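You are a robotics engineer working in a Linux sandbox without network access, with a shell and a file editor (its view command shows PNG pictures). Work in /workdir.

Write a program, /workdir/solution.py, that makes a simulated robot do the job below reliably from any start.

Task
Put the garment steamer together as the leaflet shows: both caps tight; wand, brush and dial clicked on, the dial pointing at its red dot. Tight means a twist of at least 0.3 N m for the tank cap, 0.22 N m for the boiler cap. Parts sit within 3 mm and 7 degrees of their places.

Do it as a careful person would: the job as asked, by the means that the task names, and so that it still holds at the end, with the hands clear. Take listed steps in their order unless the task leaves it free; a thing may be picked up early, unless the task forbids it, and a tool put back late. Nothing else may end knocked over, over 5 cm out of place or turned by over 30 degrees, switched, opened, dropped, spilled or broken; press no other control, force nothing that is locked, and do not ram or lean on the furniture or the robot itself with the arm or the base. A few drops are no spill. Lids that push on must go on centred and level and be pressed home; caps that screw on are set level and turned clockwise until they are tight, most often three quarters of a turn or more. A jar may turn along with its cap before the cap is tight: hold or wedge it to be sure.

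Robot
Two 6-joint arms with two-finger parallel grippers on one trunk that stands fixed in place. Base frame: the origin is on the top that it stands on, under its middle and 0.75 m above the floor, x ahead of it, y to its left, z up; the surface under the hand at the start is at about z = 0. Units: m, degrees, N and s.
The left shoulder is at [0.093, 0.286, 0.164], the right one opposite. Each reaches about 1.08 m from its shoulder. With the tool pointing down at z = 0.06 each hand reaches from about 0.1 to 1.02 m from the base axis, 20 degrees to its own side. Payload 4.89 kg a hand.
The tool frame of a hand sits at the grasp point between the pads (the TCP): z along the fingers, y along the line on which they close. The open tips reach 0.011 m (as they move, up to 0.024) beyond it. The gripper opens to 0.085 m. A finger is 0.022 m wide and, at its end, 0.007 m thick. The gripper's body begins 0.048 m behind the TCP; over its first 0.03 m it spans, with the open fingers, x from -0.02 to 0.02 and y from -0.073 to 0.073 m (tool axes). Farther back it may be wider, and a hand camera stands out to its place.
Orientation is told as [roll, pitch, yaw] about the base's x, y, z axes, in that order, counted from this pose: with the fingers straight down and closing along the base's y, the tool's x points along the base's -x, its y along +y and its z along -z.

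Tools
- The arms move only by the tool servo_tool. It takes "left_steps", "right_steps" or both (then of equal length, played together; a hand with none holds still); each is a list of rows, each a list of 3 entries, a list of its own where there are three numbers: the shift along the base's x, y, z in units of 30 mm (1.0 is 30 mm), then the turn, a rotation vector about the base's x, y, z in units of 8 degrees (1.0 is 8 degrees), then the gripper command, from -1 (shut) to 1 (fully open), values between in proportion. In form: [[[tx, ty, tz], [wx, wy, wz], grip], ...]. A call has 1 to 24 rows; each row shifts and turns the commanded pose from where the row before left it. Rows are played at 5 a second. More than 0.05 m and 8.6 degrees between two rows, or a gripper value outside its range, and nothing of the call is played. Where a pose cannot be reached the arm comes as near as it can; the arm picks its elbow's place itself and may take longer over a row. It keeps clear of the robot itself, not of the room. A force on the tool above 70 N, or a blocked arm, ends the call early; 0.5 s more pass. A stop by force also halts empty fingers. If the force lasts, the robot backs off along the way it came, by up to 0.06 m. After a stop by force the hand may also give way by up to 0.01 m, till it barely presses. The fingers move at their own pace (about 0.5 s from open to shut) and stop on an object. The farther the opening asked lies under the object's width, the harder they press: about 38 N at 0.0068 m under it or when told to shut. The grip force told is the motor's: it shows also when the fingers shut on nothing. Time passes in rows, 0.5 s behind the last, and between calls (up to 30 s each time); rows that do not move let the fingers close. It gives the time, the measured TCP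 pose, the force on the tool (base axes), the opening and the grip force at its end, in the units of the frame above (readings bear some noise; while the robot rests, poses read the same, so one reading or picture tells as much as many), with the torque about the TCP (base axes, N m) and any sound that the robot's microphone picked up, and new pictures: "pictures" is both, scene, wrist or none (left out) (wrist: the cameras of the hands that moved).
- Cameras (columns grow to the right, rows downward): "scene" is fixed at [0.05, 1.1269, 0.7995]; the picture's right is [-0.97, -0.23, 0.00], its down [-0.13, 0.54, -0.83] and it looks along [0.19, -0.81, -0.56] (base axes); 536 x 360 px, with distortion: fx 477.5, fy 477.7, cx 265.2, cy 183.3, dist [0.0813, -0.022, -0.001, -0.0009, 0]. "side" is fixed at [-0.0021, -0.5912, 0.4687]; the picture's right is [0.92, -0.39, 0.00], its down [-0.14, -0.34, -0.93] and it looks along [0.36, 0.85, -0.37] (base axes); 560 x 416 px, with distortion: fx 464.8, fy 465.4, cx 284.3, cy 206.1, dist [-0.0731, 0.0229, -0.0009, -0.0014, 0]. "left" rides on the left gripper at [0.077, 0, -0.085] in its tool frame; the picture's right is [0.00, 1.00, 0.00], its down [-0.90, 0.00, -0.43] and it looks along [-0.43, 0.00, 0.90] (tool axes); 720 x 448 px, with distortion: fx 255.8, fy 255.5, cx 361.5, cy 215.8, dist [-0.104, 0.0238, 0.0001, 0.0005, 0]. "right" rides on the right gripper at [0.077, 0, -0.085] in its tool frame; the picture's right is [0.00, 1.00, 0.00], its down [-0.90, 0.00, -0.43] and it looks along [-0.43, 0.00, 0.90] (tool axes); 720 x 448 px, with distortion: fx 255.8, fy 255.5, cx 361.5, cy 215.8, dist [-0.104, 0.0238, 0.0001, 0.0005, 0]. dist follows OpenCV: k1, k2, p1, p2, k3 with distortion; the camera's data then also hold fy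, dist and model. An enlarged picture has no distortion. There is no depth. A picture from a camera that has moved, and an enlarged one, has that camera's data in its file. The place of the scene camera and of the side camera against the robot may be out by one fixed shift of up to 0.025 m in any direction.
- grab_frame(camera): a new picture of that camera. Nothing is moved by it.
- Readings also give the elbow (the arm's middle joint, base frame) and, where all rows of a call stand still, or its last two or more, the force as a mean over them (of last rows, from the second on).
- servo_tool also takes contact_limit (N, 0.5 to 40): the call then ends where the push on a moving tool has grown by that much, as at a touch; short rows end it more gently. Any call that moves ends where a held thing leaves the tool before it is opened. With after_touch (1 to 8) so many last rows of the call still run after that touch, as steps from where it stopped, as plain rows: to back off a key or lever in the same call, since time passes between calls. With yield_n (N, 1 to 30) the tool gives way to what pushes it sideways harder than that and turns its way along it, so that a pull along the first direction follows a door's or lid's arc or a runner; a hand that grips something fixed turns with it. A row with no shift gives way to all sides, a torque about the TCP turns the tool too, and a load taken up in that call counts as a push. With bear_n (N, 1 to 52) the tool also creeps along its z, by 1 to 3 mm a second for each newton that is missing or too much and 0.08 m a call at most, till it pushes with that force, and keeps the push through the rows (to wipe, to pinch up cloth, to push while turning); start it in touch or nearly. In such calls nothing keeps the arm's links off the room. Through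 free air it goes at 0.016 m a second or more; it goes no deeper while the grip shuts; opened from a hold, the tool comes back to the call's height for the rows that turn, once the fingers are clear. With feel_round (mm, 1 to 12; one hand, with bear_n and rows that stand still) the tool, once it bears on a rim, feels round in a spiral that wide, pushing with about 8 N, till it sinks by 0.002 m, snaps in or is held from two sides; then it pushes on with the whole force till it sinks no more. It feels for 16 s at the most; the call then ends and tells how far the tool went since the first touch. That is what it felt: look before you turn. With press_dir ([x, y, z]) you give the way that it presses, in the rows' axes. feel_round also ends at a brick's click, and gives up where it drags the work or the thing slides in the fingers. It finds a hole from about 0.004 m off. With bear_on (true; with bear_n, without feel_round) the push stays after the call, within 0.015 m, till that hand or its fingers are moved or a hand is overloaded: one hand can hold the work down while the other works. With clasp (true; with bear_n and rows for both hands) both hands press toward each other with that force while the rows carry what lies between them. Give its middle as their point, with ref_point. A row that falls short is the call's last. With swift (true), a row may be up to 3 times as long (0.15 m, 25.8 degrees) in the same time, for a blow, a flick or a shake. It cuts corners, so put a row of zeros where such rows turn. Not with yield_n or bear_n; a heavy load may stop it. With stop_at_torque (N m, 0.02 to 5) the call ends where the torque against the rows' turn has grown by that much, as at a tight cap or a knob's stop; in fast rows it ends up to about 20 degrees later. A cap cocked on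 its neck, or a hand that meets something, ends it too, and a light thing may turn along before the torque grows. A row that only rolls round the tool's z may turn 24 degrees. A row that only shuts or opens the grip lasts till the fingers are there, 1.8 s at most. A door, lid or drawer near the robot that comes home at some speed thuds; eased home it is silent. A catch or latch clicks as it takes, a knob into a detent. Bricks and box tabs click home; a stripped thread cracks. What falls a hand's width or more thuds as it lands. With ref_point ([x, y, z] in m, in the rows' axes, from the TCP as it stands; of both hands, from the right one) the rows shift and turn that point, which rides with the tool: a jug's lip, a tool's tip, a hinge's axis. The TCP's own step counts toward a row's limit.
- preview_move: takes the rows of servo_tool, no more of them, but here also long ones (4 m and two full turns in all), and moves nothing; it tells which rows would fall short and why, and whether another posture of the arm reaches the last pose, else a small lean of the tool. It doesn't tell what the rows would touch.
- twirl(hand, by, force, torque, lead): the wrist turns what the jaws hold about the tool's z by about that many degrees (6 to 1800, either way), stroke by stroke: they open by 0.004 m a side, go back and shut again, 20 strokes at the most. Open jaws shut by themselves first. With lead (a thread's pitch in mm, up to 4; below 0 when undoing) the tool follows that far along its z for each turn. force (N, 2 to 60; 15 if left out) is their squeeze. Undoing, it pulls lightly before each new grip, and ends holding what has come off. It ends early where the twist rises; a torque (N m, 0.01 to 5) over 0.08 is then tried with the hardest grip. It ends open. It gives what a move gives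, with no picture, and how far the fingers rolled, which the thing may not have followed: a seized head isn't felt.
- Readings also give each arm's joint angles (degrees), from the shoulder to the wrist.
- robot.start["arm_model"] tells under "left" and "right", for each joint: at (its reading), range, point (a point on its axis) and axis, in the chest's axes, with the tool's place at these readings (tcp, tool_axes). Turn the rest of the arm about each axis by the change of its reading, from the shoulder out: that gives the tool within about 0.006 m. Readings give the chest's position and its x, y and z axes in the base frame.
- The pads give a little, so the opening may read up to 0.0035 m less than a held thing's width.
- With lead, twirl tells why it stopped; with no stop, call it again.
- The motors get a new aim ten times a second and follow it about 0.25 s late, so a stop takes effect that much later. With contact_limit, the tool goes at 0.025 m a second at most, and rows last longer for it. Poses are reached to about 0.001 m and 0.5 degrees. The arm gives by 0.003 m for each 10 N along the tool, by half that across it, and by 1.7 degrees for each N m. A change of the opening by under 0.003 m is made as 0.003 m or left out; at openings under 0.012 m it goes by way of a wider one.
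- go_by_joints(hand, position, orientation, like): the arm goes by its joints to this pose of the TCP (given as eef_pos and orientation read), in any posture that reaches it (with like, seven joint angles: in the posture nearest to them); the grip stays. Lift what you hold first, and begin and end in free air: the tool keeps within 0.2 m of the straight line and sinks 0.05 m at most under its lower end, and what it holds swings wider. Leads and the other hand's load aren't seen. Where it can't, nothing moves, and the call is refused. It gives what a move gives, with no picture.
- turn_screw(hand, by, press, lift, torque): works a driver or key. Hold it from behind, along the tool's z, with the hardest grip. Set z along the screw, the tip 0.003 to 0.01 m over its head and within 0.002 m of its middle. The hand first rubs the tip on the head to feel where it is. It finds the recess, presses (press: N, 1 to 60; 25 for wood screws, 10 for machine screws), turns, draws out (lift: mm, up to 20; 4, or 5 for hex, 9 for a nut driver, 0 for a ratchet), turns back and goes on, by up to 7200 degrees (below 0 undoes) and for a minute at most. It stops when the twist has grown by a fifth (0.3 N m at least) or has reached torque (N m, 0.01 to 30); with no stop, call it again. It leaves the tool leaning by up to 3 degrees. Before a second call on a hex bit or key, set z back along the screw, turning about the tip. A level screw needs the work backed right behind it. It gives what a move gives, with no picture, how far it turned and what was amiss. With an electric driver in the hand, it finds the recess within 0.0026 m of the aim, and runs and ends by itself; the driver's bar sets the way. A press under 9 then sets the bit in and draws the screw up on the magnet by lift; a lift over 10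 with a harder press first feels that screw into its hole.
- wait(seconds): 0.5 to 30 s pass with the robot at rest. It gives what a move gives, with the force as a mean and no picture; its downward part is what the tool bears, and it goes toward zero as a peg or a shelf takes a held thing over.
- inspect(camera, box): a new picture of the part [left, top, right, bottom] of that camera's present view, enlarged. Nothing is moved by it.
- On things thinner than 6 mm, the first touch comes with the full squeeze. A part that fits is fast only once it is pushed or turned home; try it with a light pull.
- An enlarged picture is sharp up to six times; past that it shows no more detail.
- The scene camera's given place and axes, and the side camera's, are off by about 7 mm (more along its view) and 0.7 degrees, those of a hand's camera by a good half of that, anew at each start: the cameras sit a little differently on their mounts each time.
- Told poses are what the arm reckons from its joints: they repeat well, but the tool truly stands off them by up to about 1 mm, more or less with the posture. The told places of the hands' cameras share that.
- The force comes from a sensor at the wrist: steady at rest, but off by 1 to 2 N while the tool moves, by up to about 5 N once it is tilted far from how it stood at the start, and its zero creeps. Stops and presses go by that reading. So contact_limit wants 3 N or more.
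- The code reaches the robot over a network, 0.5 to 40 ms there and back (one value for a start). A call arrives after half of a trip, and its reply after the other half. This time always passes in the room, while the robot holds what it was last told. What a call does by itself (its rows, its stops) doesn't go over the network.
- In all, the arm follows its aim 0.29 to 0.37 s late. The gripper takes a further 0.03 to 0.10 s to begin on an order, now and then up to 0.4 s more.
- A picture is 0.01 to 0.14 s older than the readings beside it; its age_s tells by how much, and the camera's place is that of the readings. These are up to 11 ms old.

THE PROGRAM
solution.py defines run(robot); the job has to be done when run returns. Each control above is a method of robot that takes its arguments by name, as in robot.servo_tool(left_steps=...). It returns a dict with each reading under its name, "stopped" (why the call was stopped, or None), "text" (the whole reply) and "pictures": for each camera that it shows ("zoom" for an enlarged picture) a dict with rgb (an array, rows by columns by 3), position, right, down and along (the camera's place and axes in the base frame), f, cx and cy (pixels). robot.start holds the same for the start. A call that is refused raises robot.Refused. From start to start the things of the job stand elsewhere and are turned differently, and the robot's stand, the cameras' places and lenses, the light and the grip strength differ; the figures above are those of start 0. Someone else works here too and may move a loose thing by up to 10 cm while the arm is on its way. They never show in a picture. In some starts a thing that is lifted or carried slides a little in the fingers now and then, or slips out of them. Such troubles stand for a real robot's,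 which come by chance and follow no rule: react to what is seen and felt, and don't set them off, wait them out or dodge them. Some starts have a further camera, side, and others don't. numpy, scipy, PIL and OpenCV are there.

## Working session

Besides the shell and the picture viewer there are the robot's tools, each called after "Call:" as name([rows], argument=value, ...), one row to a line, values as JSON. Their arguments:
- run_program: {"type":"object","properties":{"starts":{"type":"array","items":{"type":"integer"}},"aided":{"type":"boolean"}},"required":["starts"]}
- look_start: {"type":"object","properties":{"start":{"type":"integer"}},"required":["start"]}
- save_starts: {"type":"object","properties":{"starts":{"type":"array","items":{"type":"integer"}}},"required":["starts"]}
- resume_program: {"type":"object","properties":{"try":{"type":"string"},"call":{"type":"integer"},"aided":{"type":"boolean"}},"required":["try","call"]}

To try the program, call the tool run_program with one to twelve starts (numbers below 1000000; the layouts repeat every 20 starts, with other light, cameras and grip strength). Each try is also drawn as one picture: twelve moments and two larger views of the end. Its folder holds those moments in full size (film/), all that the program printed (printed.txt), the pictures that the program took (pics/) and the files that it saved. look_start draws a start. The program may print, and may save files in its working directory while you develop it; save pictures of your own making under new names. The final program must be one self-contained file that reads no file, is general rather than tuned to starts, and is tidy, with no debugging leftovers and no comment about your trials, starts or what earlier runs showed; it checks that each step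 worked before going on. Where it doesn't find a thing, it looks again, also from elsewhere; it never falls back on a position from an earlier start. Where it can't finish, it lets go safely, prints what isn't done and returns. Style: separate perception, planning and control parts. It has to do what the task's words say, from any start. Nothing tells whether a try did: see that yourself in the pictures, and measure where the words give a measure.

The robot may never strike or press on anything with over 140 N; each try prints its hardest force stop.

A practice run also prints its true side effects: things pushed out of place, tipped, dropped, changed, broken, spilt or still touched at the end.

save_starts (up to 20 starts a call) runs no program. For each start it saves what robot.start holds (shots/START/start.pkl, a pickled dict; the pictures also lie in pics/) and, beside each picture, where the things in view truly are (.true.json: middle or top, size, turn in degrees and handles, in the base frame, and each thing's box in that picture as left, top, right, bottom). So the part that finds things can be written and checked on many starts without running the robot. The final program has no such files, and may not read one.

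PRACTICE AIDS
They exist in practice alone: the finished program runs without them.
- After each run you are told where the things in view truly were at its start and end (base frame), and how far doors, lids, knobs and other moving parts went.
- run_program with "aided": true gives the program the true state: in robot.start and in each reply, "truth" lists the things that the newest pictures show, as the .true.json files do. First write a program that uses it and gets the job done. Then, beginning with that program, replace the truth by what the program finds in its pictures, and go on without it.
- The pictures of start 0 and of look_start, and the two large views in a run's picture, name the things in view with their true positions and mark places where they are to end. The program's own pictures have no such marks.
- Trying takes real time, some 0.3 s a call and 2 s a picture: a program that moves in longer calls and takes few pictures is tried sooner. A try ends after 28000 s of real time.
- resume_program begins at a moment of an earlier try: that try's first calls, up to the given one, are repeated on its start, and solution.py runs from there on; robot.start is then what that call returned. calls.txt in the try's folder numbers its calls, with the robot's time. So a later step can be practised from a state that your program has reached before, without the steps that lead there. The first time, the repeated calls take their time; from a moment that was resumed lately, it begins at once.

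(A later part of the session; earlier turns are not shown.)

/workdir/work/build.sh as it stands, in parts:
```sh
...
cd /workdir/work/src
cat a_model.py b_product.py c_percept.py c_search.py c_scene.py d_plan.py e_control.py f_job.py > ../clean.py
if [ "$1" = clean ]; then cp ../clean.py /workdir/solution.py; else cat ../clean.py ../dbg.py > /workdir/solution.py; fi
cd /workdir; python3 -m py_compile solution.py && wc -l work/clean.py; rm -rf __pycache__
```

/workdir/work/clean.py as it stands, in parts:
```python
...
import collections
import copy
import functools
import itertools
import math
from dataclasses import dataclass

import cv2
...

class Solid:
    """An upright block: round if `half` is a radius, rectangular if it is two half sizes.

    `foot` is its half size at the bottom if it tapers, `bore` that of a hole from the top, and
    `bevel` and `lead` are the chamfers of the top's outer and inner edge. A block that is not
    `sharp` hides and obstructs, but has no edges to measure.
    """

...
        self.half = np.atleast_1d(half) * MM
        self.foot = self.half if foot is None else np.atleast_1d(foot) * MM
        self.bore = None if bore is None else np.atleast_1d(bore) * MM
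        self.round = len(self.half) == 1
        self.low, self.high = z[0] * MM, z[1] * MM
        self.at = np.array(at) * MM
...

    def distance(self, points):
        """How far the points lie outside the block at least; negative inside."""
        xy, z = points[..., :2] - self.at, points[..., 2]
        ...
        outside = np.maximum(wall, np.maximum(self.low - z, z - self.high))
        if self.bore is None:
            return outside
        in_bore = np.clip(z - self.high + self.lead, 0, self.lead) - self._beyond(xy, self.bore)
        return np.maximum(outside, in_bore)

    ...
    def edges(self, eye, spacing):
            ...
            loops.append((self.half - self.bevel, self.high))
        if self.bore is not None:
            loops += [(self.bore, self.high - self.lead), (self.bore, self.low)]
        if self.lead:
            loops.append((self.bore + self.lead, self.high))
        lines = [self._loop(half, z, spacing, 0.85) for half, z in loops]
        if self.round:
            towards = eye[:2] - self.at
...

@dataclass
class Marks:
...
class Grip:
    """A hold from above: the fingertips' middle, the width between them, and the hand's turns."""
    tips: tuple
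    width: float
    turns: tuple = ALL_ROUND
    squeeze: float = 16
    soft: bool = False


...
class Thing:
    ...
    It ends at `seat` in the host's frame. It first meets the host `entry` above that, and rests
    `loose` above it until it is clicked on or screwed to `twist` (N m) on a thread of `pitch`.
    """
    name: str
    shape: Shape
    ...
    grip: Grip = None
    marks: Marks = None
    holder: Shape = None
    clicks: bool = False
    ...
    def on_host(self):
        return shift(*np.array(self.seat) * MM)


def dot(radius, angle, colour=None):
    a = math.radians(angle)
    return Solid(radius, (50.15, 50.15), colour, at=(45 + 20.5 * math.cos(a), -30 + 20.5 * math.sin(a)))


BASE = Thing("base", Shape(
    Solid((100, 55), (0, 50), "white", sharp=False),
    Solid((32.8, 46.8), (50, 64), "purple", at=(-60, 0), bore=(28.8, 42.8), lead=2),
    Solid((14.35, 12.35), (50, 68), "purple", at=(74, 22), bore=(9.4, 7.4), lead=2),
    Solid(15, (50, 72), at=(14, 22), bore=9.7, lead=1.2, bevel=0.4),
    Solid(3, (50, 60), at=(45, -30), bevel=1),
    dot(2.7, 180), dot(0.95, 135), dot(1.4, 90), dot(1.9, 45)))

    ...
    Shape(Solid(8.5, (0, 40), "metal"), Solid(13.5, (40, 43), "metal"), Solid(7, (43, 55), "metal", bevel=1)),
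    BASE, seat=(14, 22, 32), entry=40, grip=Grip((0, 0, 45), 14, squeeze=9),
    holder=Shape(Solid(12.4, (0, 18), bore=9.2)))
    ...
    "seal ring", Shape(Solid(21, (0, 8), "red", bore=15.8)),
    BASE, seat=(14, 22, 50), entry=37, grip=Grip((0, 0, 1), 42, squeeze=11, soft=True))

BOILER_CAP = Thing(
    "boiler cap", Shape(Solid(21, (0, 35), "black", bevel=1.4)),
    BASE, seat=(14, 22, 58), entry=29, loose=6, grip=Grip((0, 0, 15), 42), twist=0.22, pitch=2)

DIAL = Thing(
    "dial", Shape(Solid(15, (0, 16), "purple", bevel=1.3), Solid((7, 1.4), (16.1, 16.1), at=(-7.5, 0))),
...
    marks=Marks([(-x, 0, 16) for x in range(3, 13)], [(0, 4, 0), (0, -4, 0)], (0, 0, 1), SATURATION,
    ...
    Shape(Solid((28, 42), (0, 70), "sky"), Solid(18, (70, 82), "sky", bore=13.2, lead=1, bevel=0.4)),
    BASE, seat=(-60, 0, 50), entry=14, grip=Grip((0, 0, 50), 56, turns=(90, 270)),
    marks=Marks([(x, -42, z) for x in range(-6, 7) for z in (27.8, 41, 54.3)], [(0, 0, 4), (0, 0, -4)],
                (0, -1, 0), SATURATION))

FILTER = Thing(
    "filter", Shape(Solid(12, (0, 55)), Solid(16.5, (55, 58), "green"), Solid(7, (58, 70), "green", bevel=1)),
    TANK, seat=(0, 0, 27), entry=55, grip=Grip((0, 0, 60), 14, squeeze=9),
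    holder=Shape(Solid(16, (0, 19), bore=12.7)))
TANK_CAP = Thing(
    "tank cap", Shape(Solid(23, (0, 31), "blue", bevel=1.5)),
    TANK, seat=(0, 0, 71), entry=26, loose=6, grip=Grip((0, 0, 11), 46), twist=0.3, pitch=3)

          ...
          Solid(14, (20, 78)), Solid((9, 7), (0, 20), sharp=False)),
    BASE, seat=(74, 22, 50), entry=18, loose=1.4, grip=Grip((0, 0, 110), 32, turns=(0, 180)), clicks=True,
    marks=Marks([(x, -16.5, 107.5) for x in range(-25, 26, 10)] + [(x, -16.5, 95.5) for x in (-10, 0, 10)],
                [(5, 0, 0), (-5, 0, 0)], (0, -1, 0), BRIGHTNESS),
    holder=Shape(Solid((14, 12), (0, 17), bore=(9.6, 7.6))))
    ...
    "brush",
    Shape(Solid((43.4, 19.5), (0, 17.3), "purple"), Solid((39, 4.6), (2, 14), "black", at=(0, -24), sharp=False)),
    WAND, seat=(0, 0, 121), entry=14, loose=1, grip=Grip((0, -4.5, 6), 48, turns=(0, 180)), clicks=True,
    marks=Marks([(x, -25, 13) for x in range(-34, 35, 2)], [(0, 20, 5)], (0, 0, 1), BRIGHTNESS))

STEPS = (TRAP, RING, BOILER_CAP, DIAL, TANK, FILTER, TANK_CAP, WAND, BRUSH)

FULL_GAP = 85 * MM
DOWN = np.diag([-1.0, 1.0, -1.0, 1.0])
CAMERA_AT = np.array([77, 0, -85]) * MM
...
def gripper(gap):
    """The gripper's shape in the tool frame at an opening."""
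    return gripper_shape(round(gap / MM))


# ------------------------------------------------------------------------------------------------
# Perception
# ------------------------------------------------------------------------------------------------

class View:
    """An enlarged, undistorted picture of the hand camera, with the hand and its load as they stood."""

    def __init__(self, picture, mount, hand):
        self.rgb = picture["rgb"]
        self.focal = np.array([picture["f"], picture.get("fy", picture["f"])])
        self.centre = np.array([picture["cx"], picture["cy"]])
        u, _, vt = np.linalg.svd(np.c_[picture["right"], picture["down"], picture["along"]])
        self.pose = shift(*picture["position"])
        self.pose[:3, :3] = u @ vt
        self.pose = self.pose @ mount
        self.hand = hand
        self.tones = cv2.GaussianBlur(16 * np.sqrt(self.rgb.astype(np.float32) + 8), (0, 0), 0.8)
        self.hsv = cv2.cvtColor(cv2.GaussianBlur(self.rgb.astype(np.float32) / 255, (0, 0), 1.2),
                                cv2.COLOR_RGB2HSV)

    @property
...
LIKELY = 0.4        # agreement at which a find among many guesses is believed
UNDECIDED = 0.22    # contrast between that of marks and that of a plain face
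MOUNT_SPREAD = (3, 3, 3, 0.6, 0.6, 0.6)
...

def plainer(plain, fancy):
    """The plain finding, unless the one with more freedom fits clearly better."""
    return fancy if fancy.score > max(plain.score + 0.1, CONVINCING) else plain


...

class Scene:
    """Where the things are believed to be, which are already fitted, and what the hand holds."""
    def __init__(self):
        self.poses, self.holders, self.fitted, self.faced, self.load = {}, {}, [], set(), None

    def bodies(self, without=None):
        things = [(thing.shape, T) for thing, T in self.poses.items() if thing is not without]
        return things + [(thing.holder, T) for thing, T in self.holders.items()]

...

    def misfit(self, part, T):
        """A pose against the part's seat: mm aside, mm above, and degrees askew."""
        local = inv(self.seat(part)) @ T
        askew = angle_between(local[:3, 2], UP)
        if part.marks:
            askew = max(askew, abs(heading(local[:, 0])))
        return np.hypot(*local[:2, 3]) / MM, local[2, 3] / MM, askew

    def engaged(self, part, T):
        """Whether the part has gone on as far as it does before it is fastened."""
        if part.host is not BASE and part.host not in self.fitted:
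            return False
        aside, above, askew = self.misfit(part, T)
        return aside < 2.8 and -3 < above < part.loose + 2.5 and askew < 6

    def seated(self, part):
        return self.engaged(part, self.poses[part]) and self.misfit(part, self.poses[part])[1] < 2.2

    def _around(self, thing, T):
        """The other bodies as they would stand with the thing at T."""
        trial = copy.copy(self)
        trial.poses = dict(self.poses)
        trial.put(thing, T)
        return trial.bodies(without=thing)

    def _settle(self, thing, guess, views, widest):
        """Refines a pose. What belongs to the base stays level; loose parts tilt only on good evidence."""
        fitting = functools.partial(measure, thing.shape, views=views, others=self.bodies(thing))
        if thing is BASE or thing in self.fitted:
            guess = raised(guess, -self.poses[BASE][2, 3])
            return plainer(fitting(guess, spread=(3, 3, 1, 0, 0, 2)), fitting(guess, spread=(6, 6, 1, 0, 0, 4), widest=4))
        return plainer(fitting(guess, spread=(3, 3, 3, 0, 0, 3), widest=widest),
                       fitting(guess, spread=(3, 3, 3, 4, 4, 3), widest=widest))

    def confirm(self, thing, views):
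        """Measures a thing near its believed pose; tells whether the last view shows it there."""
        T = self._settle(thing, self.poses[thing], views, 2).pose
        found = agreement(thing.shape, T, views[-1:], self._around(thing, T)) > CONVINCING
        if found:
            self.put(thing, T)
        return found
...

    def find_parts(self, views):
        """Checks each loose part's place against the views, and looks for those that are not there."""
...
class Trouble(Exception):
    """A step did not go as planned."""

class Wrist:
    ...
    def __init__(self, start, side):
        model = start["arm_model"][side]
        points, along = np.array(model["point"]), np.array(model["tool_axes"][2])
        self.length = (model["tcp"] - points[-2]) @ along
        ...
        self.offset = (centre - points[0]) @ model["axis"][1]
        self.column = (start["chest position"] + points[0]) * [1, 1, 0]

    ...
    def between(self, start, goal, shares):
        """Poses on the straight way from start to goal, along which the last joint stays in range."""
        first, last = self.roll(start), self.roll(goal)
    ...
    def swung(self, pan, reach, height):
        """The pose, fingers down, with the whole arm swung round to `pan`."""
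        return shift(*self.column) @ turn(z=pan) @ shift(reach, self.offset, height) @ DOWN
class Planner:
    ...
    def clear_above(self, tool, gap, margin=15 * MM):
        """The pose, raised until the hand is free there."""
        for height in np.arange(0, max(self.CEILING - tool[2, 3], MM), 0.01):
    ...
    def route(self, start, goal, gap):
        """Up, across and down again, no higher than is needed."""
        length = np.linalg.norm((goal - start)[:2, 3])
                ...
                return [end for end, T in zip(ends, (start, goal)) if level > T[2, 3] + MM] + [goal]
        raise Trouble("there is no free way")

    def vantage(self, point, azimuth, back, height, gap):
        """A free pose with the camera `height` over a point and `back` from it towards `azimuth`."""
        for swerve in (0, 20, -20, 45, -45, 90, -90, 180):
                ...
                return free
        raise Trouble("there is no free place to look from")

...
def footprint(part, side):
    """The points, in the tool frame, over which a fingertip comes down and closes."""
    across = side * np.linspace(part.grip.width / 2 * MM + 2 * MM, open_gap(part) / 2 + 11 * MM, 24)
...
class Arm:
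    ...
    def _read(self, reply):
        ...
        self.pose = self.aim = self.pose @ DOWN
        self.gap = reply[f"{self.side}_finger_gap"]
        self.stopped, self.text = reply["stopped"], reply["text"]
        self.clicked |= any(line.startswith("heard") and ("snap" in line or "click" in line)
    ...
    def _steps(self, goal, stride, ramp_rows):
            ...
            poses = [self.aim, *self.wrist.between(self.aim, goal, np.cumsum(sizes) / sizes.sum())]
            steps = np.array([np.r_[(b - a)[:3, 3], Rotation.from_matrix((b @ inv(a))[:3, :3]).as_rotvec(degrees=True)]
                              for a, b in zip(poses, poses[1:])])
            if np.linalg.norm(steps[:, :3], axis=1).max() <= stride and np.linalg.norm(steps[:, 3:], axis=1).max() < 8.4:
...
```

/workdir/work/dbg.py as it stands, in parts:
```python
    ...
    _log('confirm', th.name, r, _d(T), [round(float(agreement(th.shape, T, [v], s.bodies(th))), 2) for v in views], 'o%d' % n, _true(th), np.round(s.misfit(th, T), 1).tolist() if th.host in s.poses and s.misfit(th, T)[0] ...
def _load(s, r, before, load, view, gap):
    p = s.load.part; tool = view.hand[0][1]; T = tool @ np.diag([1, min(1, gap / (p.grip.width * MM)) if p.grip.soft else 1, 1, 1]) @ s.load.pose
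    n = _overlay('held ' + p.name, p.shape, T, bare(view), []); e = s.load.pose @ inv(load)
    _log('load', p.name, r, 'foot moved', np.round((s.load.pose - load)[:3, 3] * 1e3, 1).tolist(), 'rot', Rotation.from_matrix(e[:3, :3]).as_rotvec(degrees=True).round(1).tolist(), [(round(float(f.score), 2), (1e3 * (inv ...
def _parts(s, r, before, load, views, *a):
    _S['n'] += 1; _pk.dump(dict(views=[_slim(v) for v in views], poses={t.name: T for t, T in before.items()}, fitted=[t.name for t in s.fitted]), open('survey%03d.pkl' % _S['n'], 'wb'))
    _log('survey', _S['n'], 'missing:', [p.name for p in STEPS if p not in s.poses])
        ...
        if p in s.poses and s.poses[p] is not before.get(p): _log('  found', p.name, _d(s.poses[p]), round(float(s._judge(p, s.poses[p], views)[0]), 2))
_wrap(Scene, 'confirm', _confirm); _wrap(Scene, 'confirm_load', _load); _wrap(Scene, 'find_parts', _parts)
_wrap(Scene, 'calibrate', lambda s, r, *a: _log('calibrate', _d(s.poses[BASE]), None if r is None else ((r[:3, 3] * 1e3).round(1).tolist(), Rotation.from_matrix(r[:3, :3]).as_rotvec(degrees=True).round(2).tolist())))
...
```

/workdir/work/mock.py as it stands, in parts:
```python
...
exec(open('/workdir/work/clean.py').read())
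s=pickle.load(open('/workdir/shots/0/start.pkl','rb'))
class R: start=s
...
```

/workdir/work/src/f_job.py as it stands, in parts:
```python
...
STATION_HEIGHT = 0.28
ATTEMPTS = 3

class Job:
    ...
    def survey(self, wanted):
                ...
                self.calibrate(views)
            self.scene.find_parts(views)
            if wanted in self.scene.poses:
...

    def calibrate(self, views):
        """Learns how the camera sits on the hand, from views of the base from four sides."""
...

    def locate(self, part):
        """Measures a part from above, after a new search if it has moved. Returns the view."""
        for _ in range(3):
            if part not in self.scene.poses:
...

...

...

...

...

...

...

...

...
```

```bash
cd /workdir/work/src && cp -r ../src ../src_v2 && python3 - <<'EOF'
def sub(f,a,b,n=1):
    s=open(f).read(); assert s.count(a)>=1,(f,a); open(f,'w').write(s.replace(a,b) if n==0 else s.replace(a,b,n))
f='a_model.py'
sub(f,'''class Solid:''','''def tilt(T):
    """How far a frame's z leans from straight up."""
    return angle_between(T[:3, 2], UP)


def rotation_vector(T):
    return Rotation.from_matrix(T[:3, :3]).as_rotvec(degrees=True)


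class Solid:''')
sub(f,'''    `foot` is its half size at the bottom if it tapers, `bore` that of a hole from the top, and
    `bevel` and `lead` are the chamfers of the top's outer and inner edge. A block that is not
    `sharp` hides and obstructs, but has no edges to measure.
    """

    def __init__(self, half, z, colour=None, at=(0, 0), foot=None, bore=None, bevel=0.0, lead=0.0, sharp=True):''','''    `foot` is its half size at the bottom if it tapers, `bore` that of a hole from the top, and
    `hollow` the half size and depth of one from below. `bevel` and `lead` are the chamfers of the top's
    outer and inner edge. A block that is not `sharp` hides and obstructs, but has no edges to measure.
    """

    def __init__(self, half, z, colour=None, at=(0, 0), foot=None, bore=None, hollow=None, bevel=0.0, lead=0.0,
                 sharp=True):''')
sub(f,'''        self.round = len(self.half) == 1
''','''        self.hollow = None if hollow is None else (np.atleast_1d(hollow[0]) * MM, (z[0] + hollow[1]) * MM)
        self.round = len(self.half) == 1
''')
sub(f,'''        if self.bore is None:
            return outside
        in_bore = np.clip(z - self.high + self.lead, 0, self.lead) - self._beyond(xy, self.bore)
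        return np.maximum(outside, in_bore)''','''        if self.bore is not None:
            chamfer = np.clip(z - self.high + self.lead, 0, self.lead)
            outside = np.maximum(outside, chamfer - self._beyond(xy, self.bore))
        if self.hollow:
            outside = np.maximum(outside, np.minimum(-self._beyond(xy, self.hollow[0]), self.hollow[1] - z))
        return outside''')
sub(f,'''        lines = [self._loop(half, z, spacing, 0.85)''','''        if self.hollow:
            loops += [(self.hollow[0], self.low), self.hollow]
        lines = [self._loop(half, z, spacing, 0.85)''')
sub(f,'''    def distance(self, points):
        return np.min(''','''    def lowest(self, T):
        return apply(T, self.skin)[:, 2].min()

    def distance(self, points):
        return np.min(''')

f='b_product.py'
sub(f,'''    """A hold from above: the fingertips' middle, the width between them, and the hand's turns."""
    tips: tuple
    width: float
    turns: tuple = ALL_ROUND
    squeeze: float = 16
    soft: bool = False
''','''    """A way to hold a part: the fingertips' middle, the width between them, and the hand's turns.

    The fingers close across the part's axis, or along it if `endwise`.
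    """
    tips: tuple
    width: float
    turns: tuple = ALL_ROUND
    squeeze: float = 12
    soft: bool = False
    endwise: bool = False

    @property
    def open_gap(self):
        return (self.width + 11) * MM

    @property
    def held_gap(self):
        return (self.width - self.squeeze * self.soft) * MM

    def frames(self):
        """Frames at the tips in the part's frame, whose y is the line on which the fingers close."""
        return [shift(*np.array(self.tips) * MM) @ turn(z=angle) @ turn(x=90 * self.endwise) for angle in self.turns]
''')
sub(f,'''    `loose` above it until it is clicked on or screwed to `twist` (N m) on a thread of `pitch`.
''','''    `loose` above it until it is clicked on or screwed to `twist` (N m) on a thread of `pitch`.
    It is fitted by its `grip`, from above; by its `pinches` it is turned over if it has fallen.
''')
sub(f,'''    marks: Marks = None
''','''    pinches: tuple = ()
    marks: Marks = None
''')
sub(f,'''        return shift(*np.array(self.seat) * MM)
''','''        return shift(*np.array(self.seat) * MM)

    @functools.cached_property
    def rests(self):
        """The poses in which it can lie on the level z = 0, upright first."""
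        def settled(T):
            return raised(T, -self.shape.lowest(T))

        def on_side(angle):
            leans = [settled(turn(y=90 + lean) @ turn(z=angle)) for lean in range(-18, 19)]
            return min(leans, key=lambda T: apply(T, self.shape.middle)[2])

        fallen = [settled(turn(y=180)), *map(on_side, range(0, 360, 180 if self.round else 90))]
        return [np.eye(4), *fallen] if self.pinches else [np.eye(4)]
''')
sub(f,'grip=Grip((0, 0, 45), 14, squeeze=9),','grip=Grip((0, 0, 45), 14, squeeze=9), pinches=[Grip((0, 0, 13), 17)],')
sub(f,'Grip((0, 0, 1), 42, squeeze=11, soft=True)','Grip((0, 0, 1.5), 42, squeeze=17, soft=True)')
sub(f,'''Solid(21, (0, 35), "black", bevel=1.4)),
    BASE, seat=(14, 22, 58), entry=29, loose=6, grip=Grip((0, 0, 15), 42), twist=0.22, pitch=2)''','''Solid(21, (0, 35), "black", hollow=(17.5, 32), bevel=1.6)),
    BASE, seat=(14, 22, 58), entry=29, loose=6, grip=Grip((0, 0, 15), 42), pinches=[Grip((0, 0, 17.5), 42)],
    twist=0.22, pitch=2)''')
sub(f,'''    "dial", Shape(Solid(15, (0, 16), "purple", bevel=1.3), Solid((7, 1.4), (16.1, 16.1), at=(-7.5, 0))),
    BASE, seat=(45, -30, 51), entry=9, loose=1, grip=Grip((0, 0, 6), 30), clicks=True,''','''    "dial",
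    Shape(Solid(15, (0, 16), "purple", hollow=(3.3, 10), bevel=1.3), Solid((7, 1.4), (16.1, 16.1), at=(-7.5, 0))),
    BASE, seat=(45, -30, 51), entry=9, loose=1, grip=Grip((0, 0, 6), 30), pinches=[Grip((0, 0, 8), 30)], clicks=True,''')
sub(f,'''grip=Grip((0, 0, 50), 56, turns=(90, 270)),
''','''grip=Grip((0, 0, 50), 56, turns=(90, 270)),
    pinches=[Grip((0, 0, 41), 56, turns=(90, 270)),
             *(Grip((0, y, 35), 70, turns=(90, 270), endwise=True) for y in (-33, 33))],
''')
sub(f,'grip=Grip((0, 0, 60), 14, squeeze=9),','grip=Grip((0, 0, 60), 14, squeeze=9), pinches=[Grip((0, 0, 24), 24)],')
sub(f,'''Solid(23, (0, 31), "blue", bevel=1.5)),
    TANK, seat=(0, 0, 71), entry=26, loose=6, grip=Grip((0, 0, 11), 46), twist=0.3, pitch=3)''','''Solid(23, (0, 31), "blue", hollow=(19.5, 28), bevel=1.5)),
    TANK, seat=(0, 0, 71), entry=26, loose=6, grip=Grip((0, 0, 11), 46), pinches=[Grip((0, 0, 15.5), 46)],
    twist=0.3, pitch=3)''')
sub(f,'''32, turns=(0, 180)), clicks=True,
''','''32, turns=(0, 180)), clicks=True,
    pinches=[Grip((0, 0, 48), 28, turns=(90, 270)), Grip((0, 0, 108), 32, turns=(0, 180))],
''')
sub(f,'''    Shape(Solid((43.4, 19.5), (0, 17.3), "purple"), Solid((39, 4.6), (2, 14), "black", at=(0, -24), sharp=False)),''','''    Shape(Solid((43.4, 19.5), (0, 17.3), "purple", hollow=((40.5, 16.5), 13)),
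          Solid((39, 4.6), (2, 14), "black", at=(0, -24), sharp=False)),''')
sub(f,'''48, turns=(0, 180)), clicks=True,
''','''48, turns=(0, 180)), clicks=True,
    pinches=[Grip((0, -4.5, 8.6), 48, turns=(0, 180)),
             *(Grip((x, 0, 8.6), 17.3, turns=(0, 180), endwise=True) for x in (-34, 34))],
''')
sub(f,'''DOWN = np.diag([-1.0, 1.0, -1.0, 1.0])''','''DOWN = np.diag([-1.0, 1.0, -1.0, 1.0])  # the tool with its fingers straight down''')
sub(f,'''    return gripper_shape(round(gap / MM))''','''    return gripper_shape(round(gap / MM))


@dataclass
class Hold:
    """A part as it sits in the fingers: `pose` is in the tool frame.

    If it is not to be fitted from this hold, `rest` is the pose in which it is to be put down.
    """
    part: Thing
    grip: Grip
    pose: np.ndarray
    rest: np.ndarray = None

    @property
    def depth(self):
        """How far the fingertips reach past the part's near end."""
        skin = apply(self.pose, self.part.shape.skin)
        return tip_reach(self.grip.held_gap) - skin[np.abs(skin[:, 0]) < 14 * MM, 2].min()

    def tool_at(self, T):
        """The tool's pose when the part is at T."""
        return T @ inv(self.pose)''')

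f='c_scene.py'
s=open(f).read()
s=s[s.index('class Scene:'):]
s='\n\nFLOORS = (3 * MM, 50 * MM)  # heights at which a part may lie: on the bench or a tray, and on the base\n\n\n'+s
open(f,'w').write(s)
sub(f,'''        self.poses, self.holders, self.fitted, self.faced, self.load = {}, {}, [], set(), None
''','''        self.poses, self.origins, self.fitted, self.faced, self.load = {}, {}, [], set(), None
''')
sub(f,'''[(thing.holder, T) for thing, T in self.holders.items()]''','''[(thing.holder, T) for thing, T in self.origins.items() if thing.holder]''')
a=open(f).read(); i=a.index('    def misfit'); 
open(f,'w').write(a[:i]+'''    def misfit(self, part, T):
        """A pose against the part's seat: mm aside, mm above, and degrees tilted and turned."""
        local = inv(self.seat(part)) @ T
        turned = abs(heading(local[:, 0])) if part.marks else 0
        return np.hypot(*local[:2, 3]) / MM, local[2, 3] / MM, tilt(local), turned

    def ready_for(self, part):
        return part.host is BASE or part.host in self.fitted

    def engaged(self, part, T):
        """Whether the part has gone on as far as it does before it is fastened."""
        if not self.ready_for(part):
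            return False
        aside, above, tilted, turned = self.misfit(part, T)
        return aside < 2.8 and -3 < above < part.loose + 2.5 and tilted < 6 and (part.round or turned < 6)

    def seated(self, part):
        _, above, _, turned = self.misfit(part, self.poses[part])
        return self.engaged(part, self.poses[part]) and above < 2.2 and turned < 5

    def _around(self, thing, T):
        """The other bodies as they would stand with the thing at T."""
        trial = copy.copy(self)
        trial.poses = dict(self.poses)
        trial.put(thing, T)
        return trial.bodies(without=thing)

    def _settle(self, thing, guess, views, widest):
        """Refines a pose. The base and what is fitted stay level; loose parts tilt only on good evidence."""
        fitting = functools.partial(measure, thing.shape, views=views, others=self.bodies(thing))
        if thing is BASE or thing in self.fitted:
            guess = raised(guess, -self.poses[BASE][2, 3])
            dragged = (fitting(guess @ turn(z=angle), spread=(6, 6, 1, 0, 0, 4), widest=4) for angle in (0, -7, -14))
            return plainest(fitting(guess, spread=(3, 3, 1, 0, 0, 2)), dragged)
        leaning = (fitting(guess, spread=(3, 3, 3, lean, lean, 3), widest=widest) for lean in (5,))
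        return plainest(fitting(guess, spread=(3, 3, 3, 0, 0, 3), widest=widest), leaning)

    def confirm(self, thing, views):
        """Measures a thing near its believed pose; tells whether the last view shows it there."""
        T = self._settle(thing, self.poses[thing], views, 2).pose
        found = agreement(thing.shape, T, views[-1:], self._around(thing, T)) > CONVINCING
        if found:
            self.put(thing, T)
        return found

    def face(self, part, view):
        """Tells the part's front from its back if the view allows."""
        T = facing(part, self.poses[part], view, self.bodies(part))
        if T is not None:
            self.poses[part] = T
            self.faced.add(part)

    def measure_load(self, view, gap):
        """Notes how the load sits in the fingers: it may have rolled, slid down or swung."""
        load, tool = self.load, view.hand[0][1]
        squashed = tool @ np.diag([1, min(1, gap / (load.grip.width * MM)) if load.grip.soft else 1, 1, 1])
        bare = copy.copy(view)
        bare.hand = view.hand[:1]

        def measured(down, swing, spread, widest):
            guess = squashed @ shift(z=down * MM) @ turn(y=swing) @ load.pose
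            spread = (*spread, 1 if load.part.marks and load.rest is None else 0)
            return measure(load.part.shape, guess, [bare], [], spread, widest, axes=tool)

        rolled = measured(0, 0, (0.7, 0.3, 0, 0, 0), 1)
        slid = plainest(rolled, (measured(down, 0, (2, 0.4, 4, 0, 0), 2) for down in (0, 4, 8, 13)))
        swung = plainest(slid, (measured(down, swing, (2, 0.4, 4, 0, 3), 2) for down in (0, 5) for swing in (-6, 0, 6)))
        if swung.score > LIKELY:
            load.pose = inv(squashed) @ swung.pose

'''+a[a.index('    def calibrate'):a.index('    def find_parts')]+'''    def find_parts(self, views, wanted):
        """Checks each loose part's place against the views, and looks for those that are not there.

        The wanted part may have fallen, so it is looked for in every way that it can lie.
        """
        loose = [part for part in STEPS if part not in self.fitted and not (self.load and self.load.part is part)]
        for part in loose:
            if part in self.poses and self._judge(part, self.poses[part], views).score < LIKELY:
                self.forget(part)
        planes = Planes(views, 1.5)
        for part in sorted(loose, key=lambda part: part is wanted):
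            if part not in self.poses:
                guesses = planes.candidates(part, shift(z=FLOORS[0]), 4)
                if part is wanted:
                    guesses += self._fallen(part, planes)
                best = best_of(self._judge(part, guess, views) for guess in guesses)
                if best.score > LIKELY:
                    self.poses[part] = best.pose

    def _fallen(self, part, planes):
        """Guesses at a part that lies anyhow, or has fallen onto its seat."""
        rests = [raised(rest, floor) for floor in FLOORS for rest in part.rests][1:]
        guesses = [guess for rest in rests for guess in planes.candidates(part, rest, 2)]
        for height in np.arange(0, part.entry, 7) * MM if self.ready_for(part) else ():
            leans = [turn(z=angle) @ turn(x=lean) for lean in (15, 35) for angle in range(0, 360, 45) if part.grip.soft]
            guesses += [self.seat(part) @ shift(z=height) @ lean for lean in (np.eye(4), *leans)]
        return guesses

    def _judge(self, part, guess, views):
        """Refines a guess and rates it; a pose inside another thing counts for nothing."""
        score, T = self._settle(part, guess, views, 3)
        points = apply(T, part.shape.skin)
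        inside = any((other.shape.distance(apply(inv(pose), points)) < -2 * MM).mean() > 0.05
                     for other, pose in self.poses.items() if other is not part)
        return Finding(0 if inside and not self.engaged(part, T) else score, T)
''')
sub('c_search.py','''def plainer(plain, fancy):
    """The plain finding, unless the one with more freedom fits clearly better."""
    return fancy if fancy.score > max(plain.score + 0.1, CONVINCING) else plain
''','''def plainest(plain, others):
    """The plain finding, unless it is doubtful and one of the others fits clearly better."""
    if plain.score > CERTAIN:
        return plain
    other = best_of(others)
    return other if other.score > max(plain.score + 0.1, CONVINCING) else plain
''')
sub('c_search.py','''UNDECIDED = 0.22''','''CERTAIN = 0.75      # agreement at which nothing better is looked for
UNDECIDED = 0.22''')
EOF
cat > d_plan.py <<'EOF'


# ------------------------------------------------------------------------------------------------
# Planning
# ------------------------------------------------------------------------------------------------

class Trouble(Exception):
    """A step did not go as planned."""


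class Wrist:
    """Ties a pose of the tool to the places of the wrist's joints and to the last one's angle, its roll."""

    RANGE = 168
    RADIUS = 0.065

    def __init__(self, start, side):
        model = start["arm_model"][side]
        points, along = np.array(model["point"]), np.array(model["tool_axes"][2])
        self.length = (model["tcp"] - points[-2]) @ along
        centre = model["tcp"] - self.length * along
        self.offset = (centre - points[0]) @ model["axis"][1]
        self.links = np.linalg.norm(points[-2] - centre), (points[-3] - points[-2]) @ model["axis"][1]
        self.column = (start["chest position"] + points[0]) * [1, 1, 0]

    def _axes(self, position, along):
        """The axis of the elbow, and the tool's x at no roll."""
        centre = position - self.length * along - self.column
        pan = heading(centre) - math.degrees(math.asin(np.clip(self.offset / np.hypot(*centre[:2]), -1, 1)))
        elbow = turn(z=pan)[:3, 1]
        return elbow, unit(np.cross(elbow, along))

    def pose(self, position, along, roll):
        x = self._axes(position, along)[1]
        T = shift(*position)
        T[:3, :3] = np.c_[x, np.cross(along, x), along]
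        return T @ turn(z=roll)

    def roll(self, T):
        return heading((inv(self.pose(T[:3, 3], T[:3, 2], 0)) @ T)[:, 0])

    def joints(self, T):
        """Points along the middle of the wrist's housings."""
        elbow, x = self._axes(T[:3, 3], T[:3, 2])
        steps = [T[:3, 3] - self.length * T[:3, 2], *[self.links[0] / 2 * x] * 2, *[self.links[1] / 2 * elbow] * 2]
        return np.cumsum(steps, axis=0)

    def between(self, start, goal, shares):
        """Poses on the straight way from start to goal, along which the last joint stays in range."""
        first, last = self.roll(start), self.roll(goal)
        mixes = ((share, start + share * (goal - start)) for share in shares)
        return [self.pose(T[:3, 3], unit(T[:3, 2]), first + share * (last - first)) for share, T in mixes]

    def swung(self, pan, reach, height):
        """The pose, fingers down, with the whole arm swung round to `pan`."""
        return shift(*self.column) @ turn(z=pan) @ shift(reach, self.offset, height) @ DOWN


class Planner:
    """Chooses holds, viewpoints and routes that keep clear of what is known to stand about."""

    BACK = 0.555      # the boxes at the back of the bench begin here
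    CLUTTER = 0.12    # to the sides of the job's things, other things may pile up this high
    RIM = 0.01        # the height of the trays' rims
    CEILING = 0.38
    LEAN = 52         # how far the hand may lean from straight down

    def __init__(self, scene, wrist):
        self.scene, self.wrist = scene, wrist
        self.blocked = []  # poses of the tool at which the fingers met something unforeseen

    def _room(self, points, without):
        """How far points keep from the things and from the bounds of the work area."""
        bodies = self.scene.bodies()
        x, y, z = points.T
        farthest, across = [T[0, 3] + 0.03 for _, T in bodies], [T[1, 3] for _, T in bodies] or [0]
        outside = np.maximum(min(across) - y, y - max(across)) - 0.06
        least = min(max([self.BACK, *farthest]) - x.max(), (z - np.minimum(outside, self.CLUTTER)).min())
        for shape, T in self.scene.bodies(without):
            local = apply(inv(T), points)
            near = np.all((local > shape.low - 0.08) & (local < shape.high + 0.08), axis=1)
            if near.any():
                least = min(least, shape.distance(local[near]).min())
        return least

    def clearance(self, tool, gap, handled=None):
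        """How much room the hand and its load have. Near a part that is `handled`, the hand may come low."""
        points, load = [gripper(gap).skin, CAMERA_BODY.skin], self.scene.load
        if load and not handled:
            points.append(apply(load.pose, load.part.shape.skin))
        points, joints = apply(tool, np.concatenate(points)), self.wrist.joints(tool)
        least = min(self._room(points, handled), np.inf if handled else points[:, 2].min() - self.RIM)
        if tilt(tool) < 170:
            least = min(least, min(self._room(joints, None), joints[:, 2].min() - self.RIM) - Wrist.RADIUS)
        return least

    def clear_above(self, tool, gap):
        """The pose, raised until the hand is free there."""
        for height in np.arange(0, max(self.CEILING - tool[2, 3], MM), 0.01):
            if self.clearance(raised(tool, height), gap) > 15 * MM:
                return raised(tool, height)
        return None

    def route(self, start, goal, gap):
        """Up, across and down again, no higher than is needed."""
        length = np.linalg.norm((goal - start)[:2, 3])
        swing = abs(self.wrist.roll(goal) - self.wrist.roll(start)) + angle_between(start[:3, 2], goal[:3, 2])
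        if length < 5 * MM and swing < 3:
            return [goal]
        shares = np.linspace(0, 1, int(length / 0.012 + swing / 8) + 2)
        for level in np.arange(max(start[2, 3], goal[2, 3], 0.06), self.CEILING, 0.01):
            ends = [raised(T, level - T[2, 3]) for T in (start, goal)]
            needed = min([12 * MM] + [self.clearance(raised(T, 0.5), gap) - MM for T in ends])
            if all(self.clearance(T, gap) > needed for T in self.wrist.between(*ends, shares)):
                return [end for end, T in zip(ends, (start, goal)) if level > T[2, 3] + MM] + [goal]
        raise Trouble("there is no free way")

    def vantage(self, point, azimuth, back, height, gap):
        """A free pose with the camera `height` over a point and `back` from it towards `azimuth`."""
        for swerve, nearer in itertools.product((0, 20, -20, 45, -45, 90, -90, 180), (0, 0.04)):
            tool = shift(*point) @ turn(z=azimuth + swerve) @ shift(back, 0, height) @ turn(x=180) @ shift(*-CAMERA_AT)
            tool = shift(x=-nearer) @ tool
            if abs(self.wrist.roll(tool)) < Wrist.RANGE and (free := self.clear_above(tool, gap)) is not None:
                return free
        raise Trouble("there is no free place to look from")

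    def _merit(self, hold, T, roll):
        """Rates the hand's pose at a part that is at T, by its clearance and the wrist's way from `roll`."""
        tool, gap = hold.tool_at(T), hold.grip.open_gap
        if abs(self.wrist.roll(tool)) > Wrist.RANGE or tilt(tool) < 180 - self.LEAN:
            return -np.inf
        near = stand_off(hold, T)
        way = tool, (tool + near) / 2, near, raised(near, 0.03), raised(near, 0.07)
        least = min(self.clearance(pose, gap, hold.part) for pose in way)
        if least < 2 * MM:
            return -np.inf
        blocked = sum(np.linalg.norm((tool - other)[:3, 3]) < 15 * MM and abs(tool[:3, 1] @ other[:3, 1]) > 0.85
                      and angle_between(tool[:3, 2], other[:3, 2]) < 10 for other in self.blocked)
        return min(least / MM, 14) - abs(self.wrist.roll(tool) - roll) / 40 - 30 * blocked

    def hold(self, part, tool, doubt=None):
        """The best way to take a part: to fit it if it stands upright, or else to turn it over.

        `doubt` rates the ground under fingertips that come down lower than a tray's rim.
        """
        T, grip = self.scene.poses[part], part.grip
        holds = [Hold(part, grip, inv(frame @ DOWN @ shift(z=-tip_reach(grip.held_gap)))) for frame in grip.frames()]
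        if tilt(T) > 170 and not part.pinches:
            T = self.scene.poses[part] = T @ shift(z=part.shape.high[2]) @ turn(x=180)

        def merit(hold):
            taking = hold.tool_at(T)
            rating = self._merit(hold, T, self.wrist.roll(tool))
            if doubt and rating > -np.inf and gripper(grip.held_gap).lowest(taking) < self.RIM - 2 * MM:
                rating -= sum(doubt(apply(taking, footprint(grip, side))) for side in (-1, 1))
            if part.marks and rating > -np.inf:
                rating += self._merit(hold, self.scene.seat(part), self.wrist.roll(taking))
            return rating

        best = best_by(merit, holds) or self._turning_hold(part, T, self.wrist.roll(tool))
        if best is None:
            raise Trouble("it cannot be reached")
        return best

    def _turning_hold(self, part, T, roll):
        """A leaning hold from which the part can be put down more upright than it lies."""
        options = []
        for grip in part.pinches:
            level = [frame for frame in grip.frames() if abs((T @ frame)[2, 1]) < (0.14 if part.round else 0.3)]
            for frame, lean in itertools.product(level, range(0, 360, 15)):
                tips = frame @ turn(y=lean) @ DOWN
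                spin = turn(z=-heading(frame[:, 0])) if part.round else np.eye(4)
                for rest in (rest @ spin for rest in part.rests):
                    changed = angle_between(rest[2, :3], T[2, :3]) > 45 or tilt(rest) == 0
                    if changed and min(tilt(T @ tips), tilt(rest @ tips)) > 180 - self.LEAN:
                        options += self._deepest(Hold(part, grip, inv(tips), rest), T)
        merits = [self._merit(hold, T, roll) - tilt(hold.rest) + hold.depth / MM / 10 for hold in options]
        ranked = (options[i] for i in np.argsort(merits)[::-1] if merits[i] > -np.inf)
        return next((hold for hold in itertools.islice(ranked, 12) if self.landing(hold, T) is not None), None)

    @staticmethod
    def _deepest(hold, T):
        """The hold, given for the fingertips, as deep as the part and the floor allow; none if none does."""
        shape, grip = hold.part.shape, hold.grip
        for deeper in np.arange(12, -4, -2) * MM:
            trial = dataclasses.replace(hold, pose=shift(z=tip_reach(grip.held_gap) - deeper) @ hold.pose)
            shut, opened = gripper(grip.held_gap), gripper(grip.open_gap)
            way = [shift(z=back) @ trial.pose for back in np.linspace(0, trial.depth, 5)]
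            if (shut.lowest(trial.tool_at(T)) > shape.lowest(T) + MM and shut.lowest(trial.tool_at(hold.rest)) > -2 * MM
                    and all(opened.distance(apply(pose, shape.skin)).min() > 0.5 * MM for pose in way)):
                return [trial]
        return []

    def landing(self, hold, T):
        """A free pose in which a held part, now at T, can be put down as its hold says; or None."""
        scene, shape = self.scene, hold.part.shape
        level = [shift(*origin[:3, 3]) for part, origin in scene.origins.items() if not part.holder]
        if shape.lowest(T) < self.RIM:
            level.append(shift(*apply(T, shape.middle)[:2], shape.lowest(T)))
        if TANK not in scene.fitted:
            level.append(scene.seat(TANK))
        rest = shift(*-apply(hold.rest, shape.middle)[:2]) @ hold.rest
        roll = self.wrist.roll(hold.tool_at(T))

        def merit(pose):
            room = self._room(apply(raised(pose, 12 * MM), shape.skin), hold.part)
            return self._merit(hold, pose, roll) + room / MM / 4 if room > 6 * MM else -np.inf

        return best_by(merit, [spot @ turn(z=yaw) @ rest for spot in level for yaw in range(0, 360, 30)])

    def spin(self, tool):
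        """The turn about its seat with which the load is best put on; a cap is left room to be screwed."""
        load, part = self.scene.load, self.scene.load.part
        roll = -Wrist.RANGE if part.twist else self.wrist.roll(tool)
        spins = [turn(z=angle) for angle in ([0] if part.marks else range(0, 360, 10))]
        best = best_by(lambda spin: self._merit(load, self.scene.seat(part) @ spin, roll), spins)
        if best is None:
            load.rest = np.eye(4)
            raise Trouble("its seat cannot be reached with this hold")
        return best


def best_by(merit, options):
    """The option with the highest merit; None if there is none that will do."""
    merits = [merit(option) for option in options]
    return options[int(np.argmax(merits))] if max(merits, default=-np.inf) > -np.inf else None


def stand_off(hold, T):
    """The tool's pose with the fingertips drawn back clear of a part at T."""
    return hold.tool_at(T) @ shift(z=-hold.depth - 12 * MM)


def footprint(grip, side):
    """The points, in the tool frame, over which a fingertip comes down and closes."""
    across = side * np.linspace((grip.width / 2 + 2) * MM, grip.open_gap / 2 + 11 * MM, 24)
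    return np.array(list(itertools.product(np.linspace(-13, 13, 14) * MM, across, [tip_reach(grip.held_gap)])))
EOF
python3 - <<'EOF'
def sub(f,a,b,n=1):
    s=open(f).read(); assert s.count(a)>=1,(f,a); open(f,'w').write(s.replace(a,b) if n==0 else s.replace(a,b,n))
sub('a_model.py','import copy\n','import copy\nimport dataclasses\n')
sub('a_model.py','from dataclasses import dataclass\n','')
sub('b_product.py','@dataclass','@dataclasses.dataclass',0)
f='e_control.py'
sub(f,'''        self.gap = reply[f"{self.side}_finger_gap"]
''','''        self.gap, self.gripping = reply[f"{self.side}_finger_gap"], reply[f"{self.side}_gripper_force"] > 0.6
''')
sub(f,'''np.r_[(b - a)[:3, 3], Rotation.from_matrix((b @ inv(a))[:3, :3]).as_rotvec(degrees=True)]
                              for a, b in zip(poses, poses[1:])])''','''np.r_[(b - a)[:3, 3], rotation_vector(b @ inv(a))] for a, b in zip(poses, poses[1:])])''')
s=open('f_job.py').read()
a=s.index('    def locate(self'); b=s.index('    def find_front'); c=s.index('    # Handling'); d=s.index('    def persist')
s=s[:a]+'''    def locate(self, part):
        """Measures a part from above, after a new search if it has moved. Returns the view."""
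        for _ in range(3):
            if part not in self.scene.poses:
                self.survey(part)
            T = self.scene.poses[part]
            azimuth = heading(self.planner.hold(part, self.arm.pose).tool_at(T)[:, 0])
            view = self.look(part.shape.box(T, 10 * MM), azimuth)
            if self.scene.confirm(part, [view]):
                return view
            self.scene.forget(part)
        raise Trouble("it is not where it seemed to be")

'''+s[b:c]+'''    # Handling

    def take(self, part):
        """Finds a part and closes the fingers on it."""
        scene, arm = self.scene, self.arm
        overhead = self.locate(part)
        if part.marks and tilt(scene.poses[part]) < Planner.LEAN:
            self.find_front(part, overhead)
        hold = self.planner.hold(part, arm.pose, functools.partial(unevenness, overhead))
        arm.set_opening(hold.grip.open_gap)
        self.go(stand_off(hold, scene.poses[part]))
        if not scene.confirm(part, [overhead, self.view(part.shape.box(scene.poses[part], 6 * MM))]):
            scene.forget(part)
            raise Trouble("it has moved")
        T = scene.poses[part]
        goal = hold.tool_at(T)
        if arm.probe(goal, 6, 5 * MM) and np.linalg.norm((goal - arm.pose)[:3, 3]) > hold.depth / 4:
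            self.planner.blocked.append(goal)
            raise Trouble("the fingers met something")
        arm.set_opening((hold.grip.width - hold.grip.squeeze) * MM)
        # The pads centre and square the part; along them it stays as it stood.
        error = inv(arm.pose) @ goal
        hold.pose = shift(error[0, 3], 0, error[2, 3]) @ turn(y=rotation_vector(error)[1]) @ hold.pose
        scene.origins.setdefault(part, scene.poses.pop(part))
        scene.load = hold
        self.check_grip()

    def check_grip(self):
        load, arm = self.scene.load, self.arm
        if load and not (arm.gripping and load.grip.held_gap - 4 * MM < arm.gap < (load.grip.width + 4) * MM):
            self.scene.lose_load()
            raise Trouble("it is not properly in the fingers")

    def check_load(self):
        """Looks how the load sits in the fingers. One that has nearly slid out is to be taken anew."""
        load = self.scene.load
        view = self.view(load.part.shape.box(self.arm.pose @ shift(z=6 * MM) @ load.pose, 8 * MM))
        self.scene.measure_load(view, self.arm.gap)
        if load.rest is None and load.depth < 4 * MM:
            load.rest = np.eye(4)
            raise Trouble("it has slid too far in the fingers")

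    def lift_off(self):
        if self.arm.probe(raised(self.arm.aim, 0.025), 10, 5 * MM):
            raise Trouble("it is caught on something")
        self.check_grip()

    def set_down(self):
        """Puts the load down on a free, level place, the way up that its hold says."""
        load, arm = self.scene.load, self.arm
        landing = self.planner.landing(load, arm.pose @ load.pose)
        if landing is None:
            raise Trouble("there is no room to put it down")
        self.lift_off()
        self.go(raised(load.tool_at(landing), 0.02))
        self.check_load()
        self.go(raised(load.tool_at(landing), 0.012))
        arm.probe(raised(load.tool_at(landing), -8 * MM), 4, 3 * MM)
        self.release(raised(landing, max((arm.pose @ load.pose - landing)[2, 3] - 2 * MM, 0)))

    def release(self, T):
        """Opens the fingers from the load, which is left at T, and draws the hand back."""
        load, arm = self.scene.load, self.arm
        self.scene.load, self.scene.poses[load.part] = None, T
        arm.set_opening(max(arm.opening, load.grip.open_gap))
        arm.move(arm.aim @ shift(z=-load.depth - 14 * MM), 15 * MM)

    def back_off(self):
        """Brings the hand into free air after trouble. A part that is caught is left where it is."""
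        scene, arm = self.scene, self.arm
        if scene.load and not arm.gripping:
            scene.lose_load()
        if arm.gripping and not scene.load:
            arm.set_opening(min(arm.gap + 10 * MM, FULL_GAP))
        if arm.probe(arm.aim @ shift(z=-0.04), 10, 5 * MM) and scene.load:
            self.release(arm.pose @ scene.load.pose)

    # Fitting

    def site(self, part):
        """Points round the place where a part meets its host."""
        reach = part.shape.high[:2].max() + 20 * MM
        corners = np.array(list(itertools.product((-reach, reach), (-reach, reach), (part.entry * MM,))))
        return apply(self.scene.seat(part), corners)

    def load_is_down(self):
        """Whether the load has gone into its place as far as it does before it is fastened."""
        load = self.scene.load
        return self.arm.clicked or self.scene.misfit(load.part, self.arm.pose @ load.pose)[1] < load.part.loose + 2.5

    def insert(self, part):
        """Carries the load over its host, lines it up by sight and lowers it until it rests."""
        scene, arm = self.scene, self.arm
        self.lift_off()
        arm.clicked = False

        def above_seat(height):
            return scene.load.tool_at(scene.seat(part) @ shift(z=height * MM) @ spin)

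        for _ in range(3):
            spin = self.planner.spin(arm.pose)
            overhead = self.look(self.site(part), heading(above_seat(0)[:, 0]), 0)
            self.check_load()
            if scene.confirm(part.host, [overhead]):
                break
            self.survey(BASE)
        for _ in range(3):
            self.go(above_seat(part.entry + 10))
            self.check_load()
            if not scene.confirm(part.host, [overhead, self.view(self.site(part))]):
                raise Trouble(f"the {part.host.name} is not where it was")
            for height in (part.entry + 3, -4):
                if arm.probe(above_seat(height), 10 if part.clicks else 5, 3 * MM):
                    break
            if not self.load_is_down():
                self.check_grip()
                arm.feel_in(12)
            way_out = max(above_seat(part.entry + 10)[2, 3] - arm.aim[2, 3], 0)
            if self.load_is_down() or arm.probe(raised(arm.aim, way_out), 8, 3 * MM):
                return
            overhead = self.view(self.site(part))
        scene.load.rest = np.eye(4)
        raise Trouble("it does not go on")

    def screw_on(self, part, fresh):
        """Screws the held cap on with the wrist in line with it; tells whether it came tight."""
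        load, arm = self.scene.load, self.arm
        foot = (arm.pose @ load.pose)[:3, 3]
        grip_height = part.grip.tips[2] * MM + tip_reach(part.grip.held_gap)
        square = arm.wrist.pose(foot + grip_height * UP, -UP, arm.wrist.roll(arm.pose))
        if np.linalg.norm((square - arm.pose)[:2, 3]) > MM or tilt(arm.pose) < 179:
            shut = arm.opening
            arm.set_opening(part.grip.open_gap)
            arm.move(square, 3 * MM)
            arm.set_opening(shut)
            load.pose = inv(arm.pose) @ shift(*foot)
        if fresh:
            arm.start_thread(min(300, Wrist.RANGE - arm.wrist.roll(arm.pose)))
        tight = arm.tighten(part.twist + 0.15, part.pitch)
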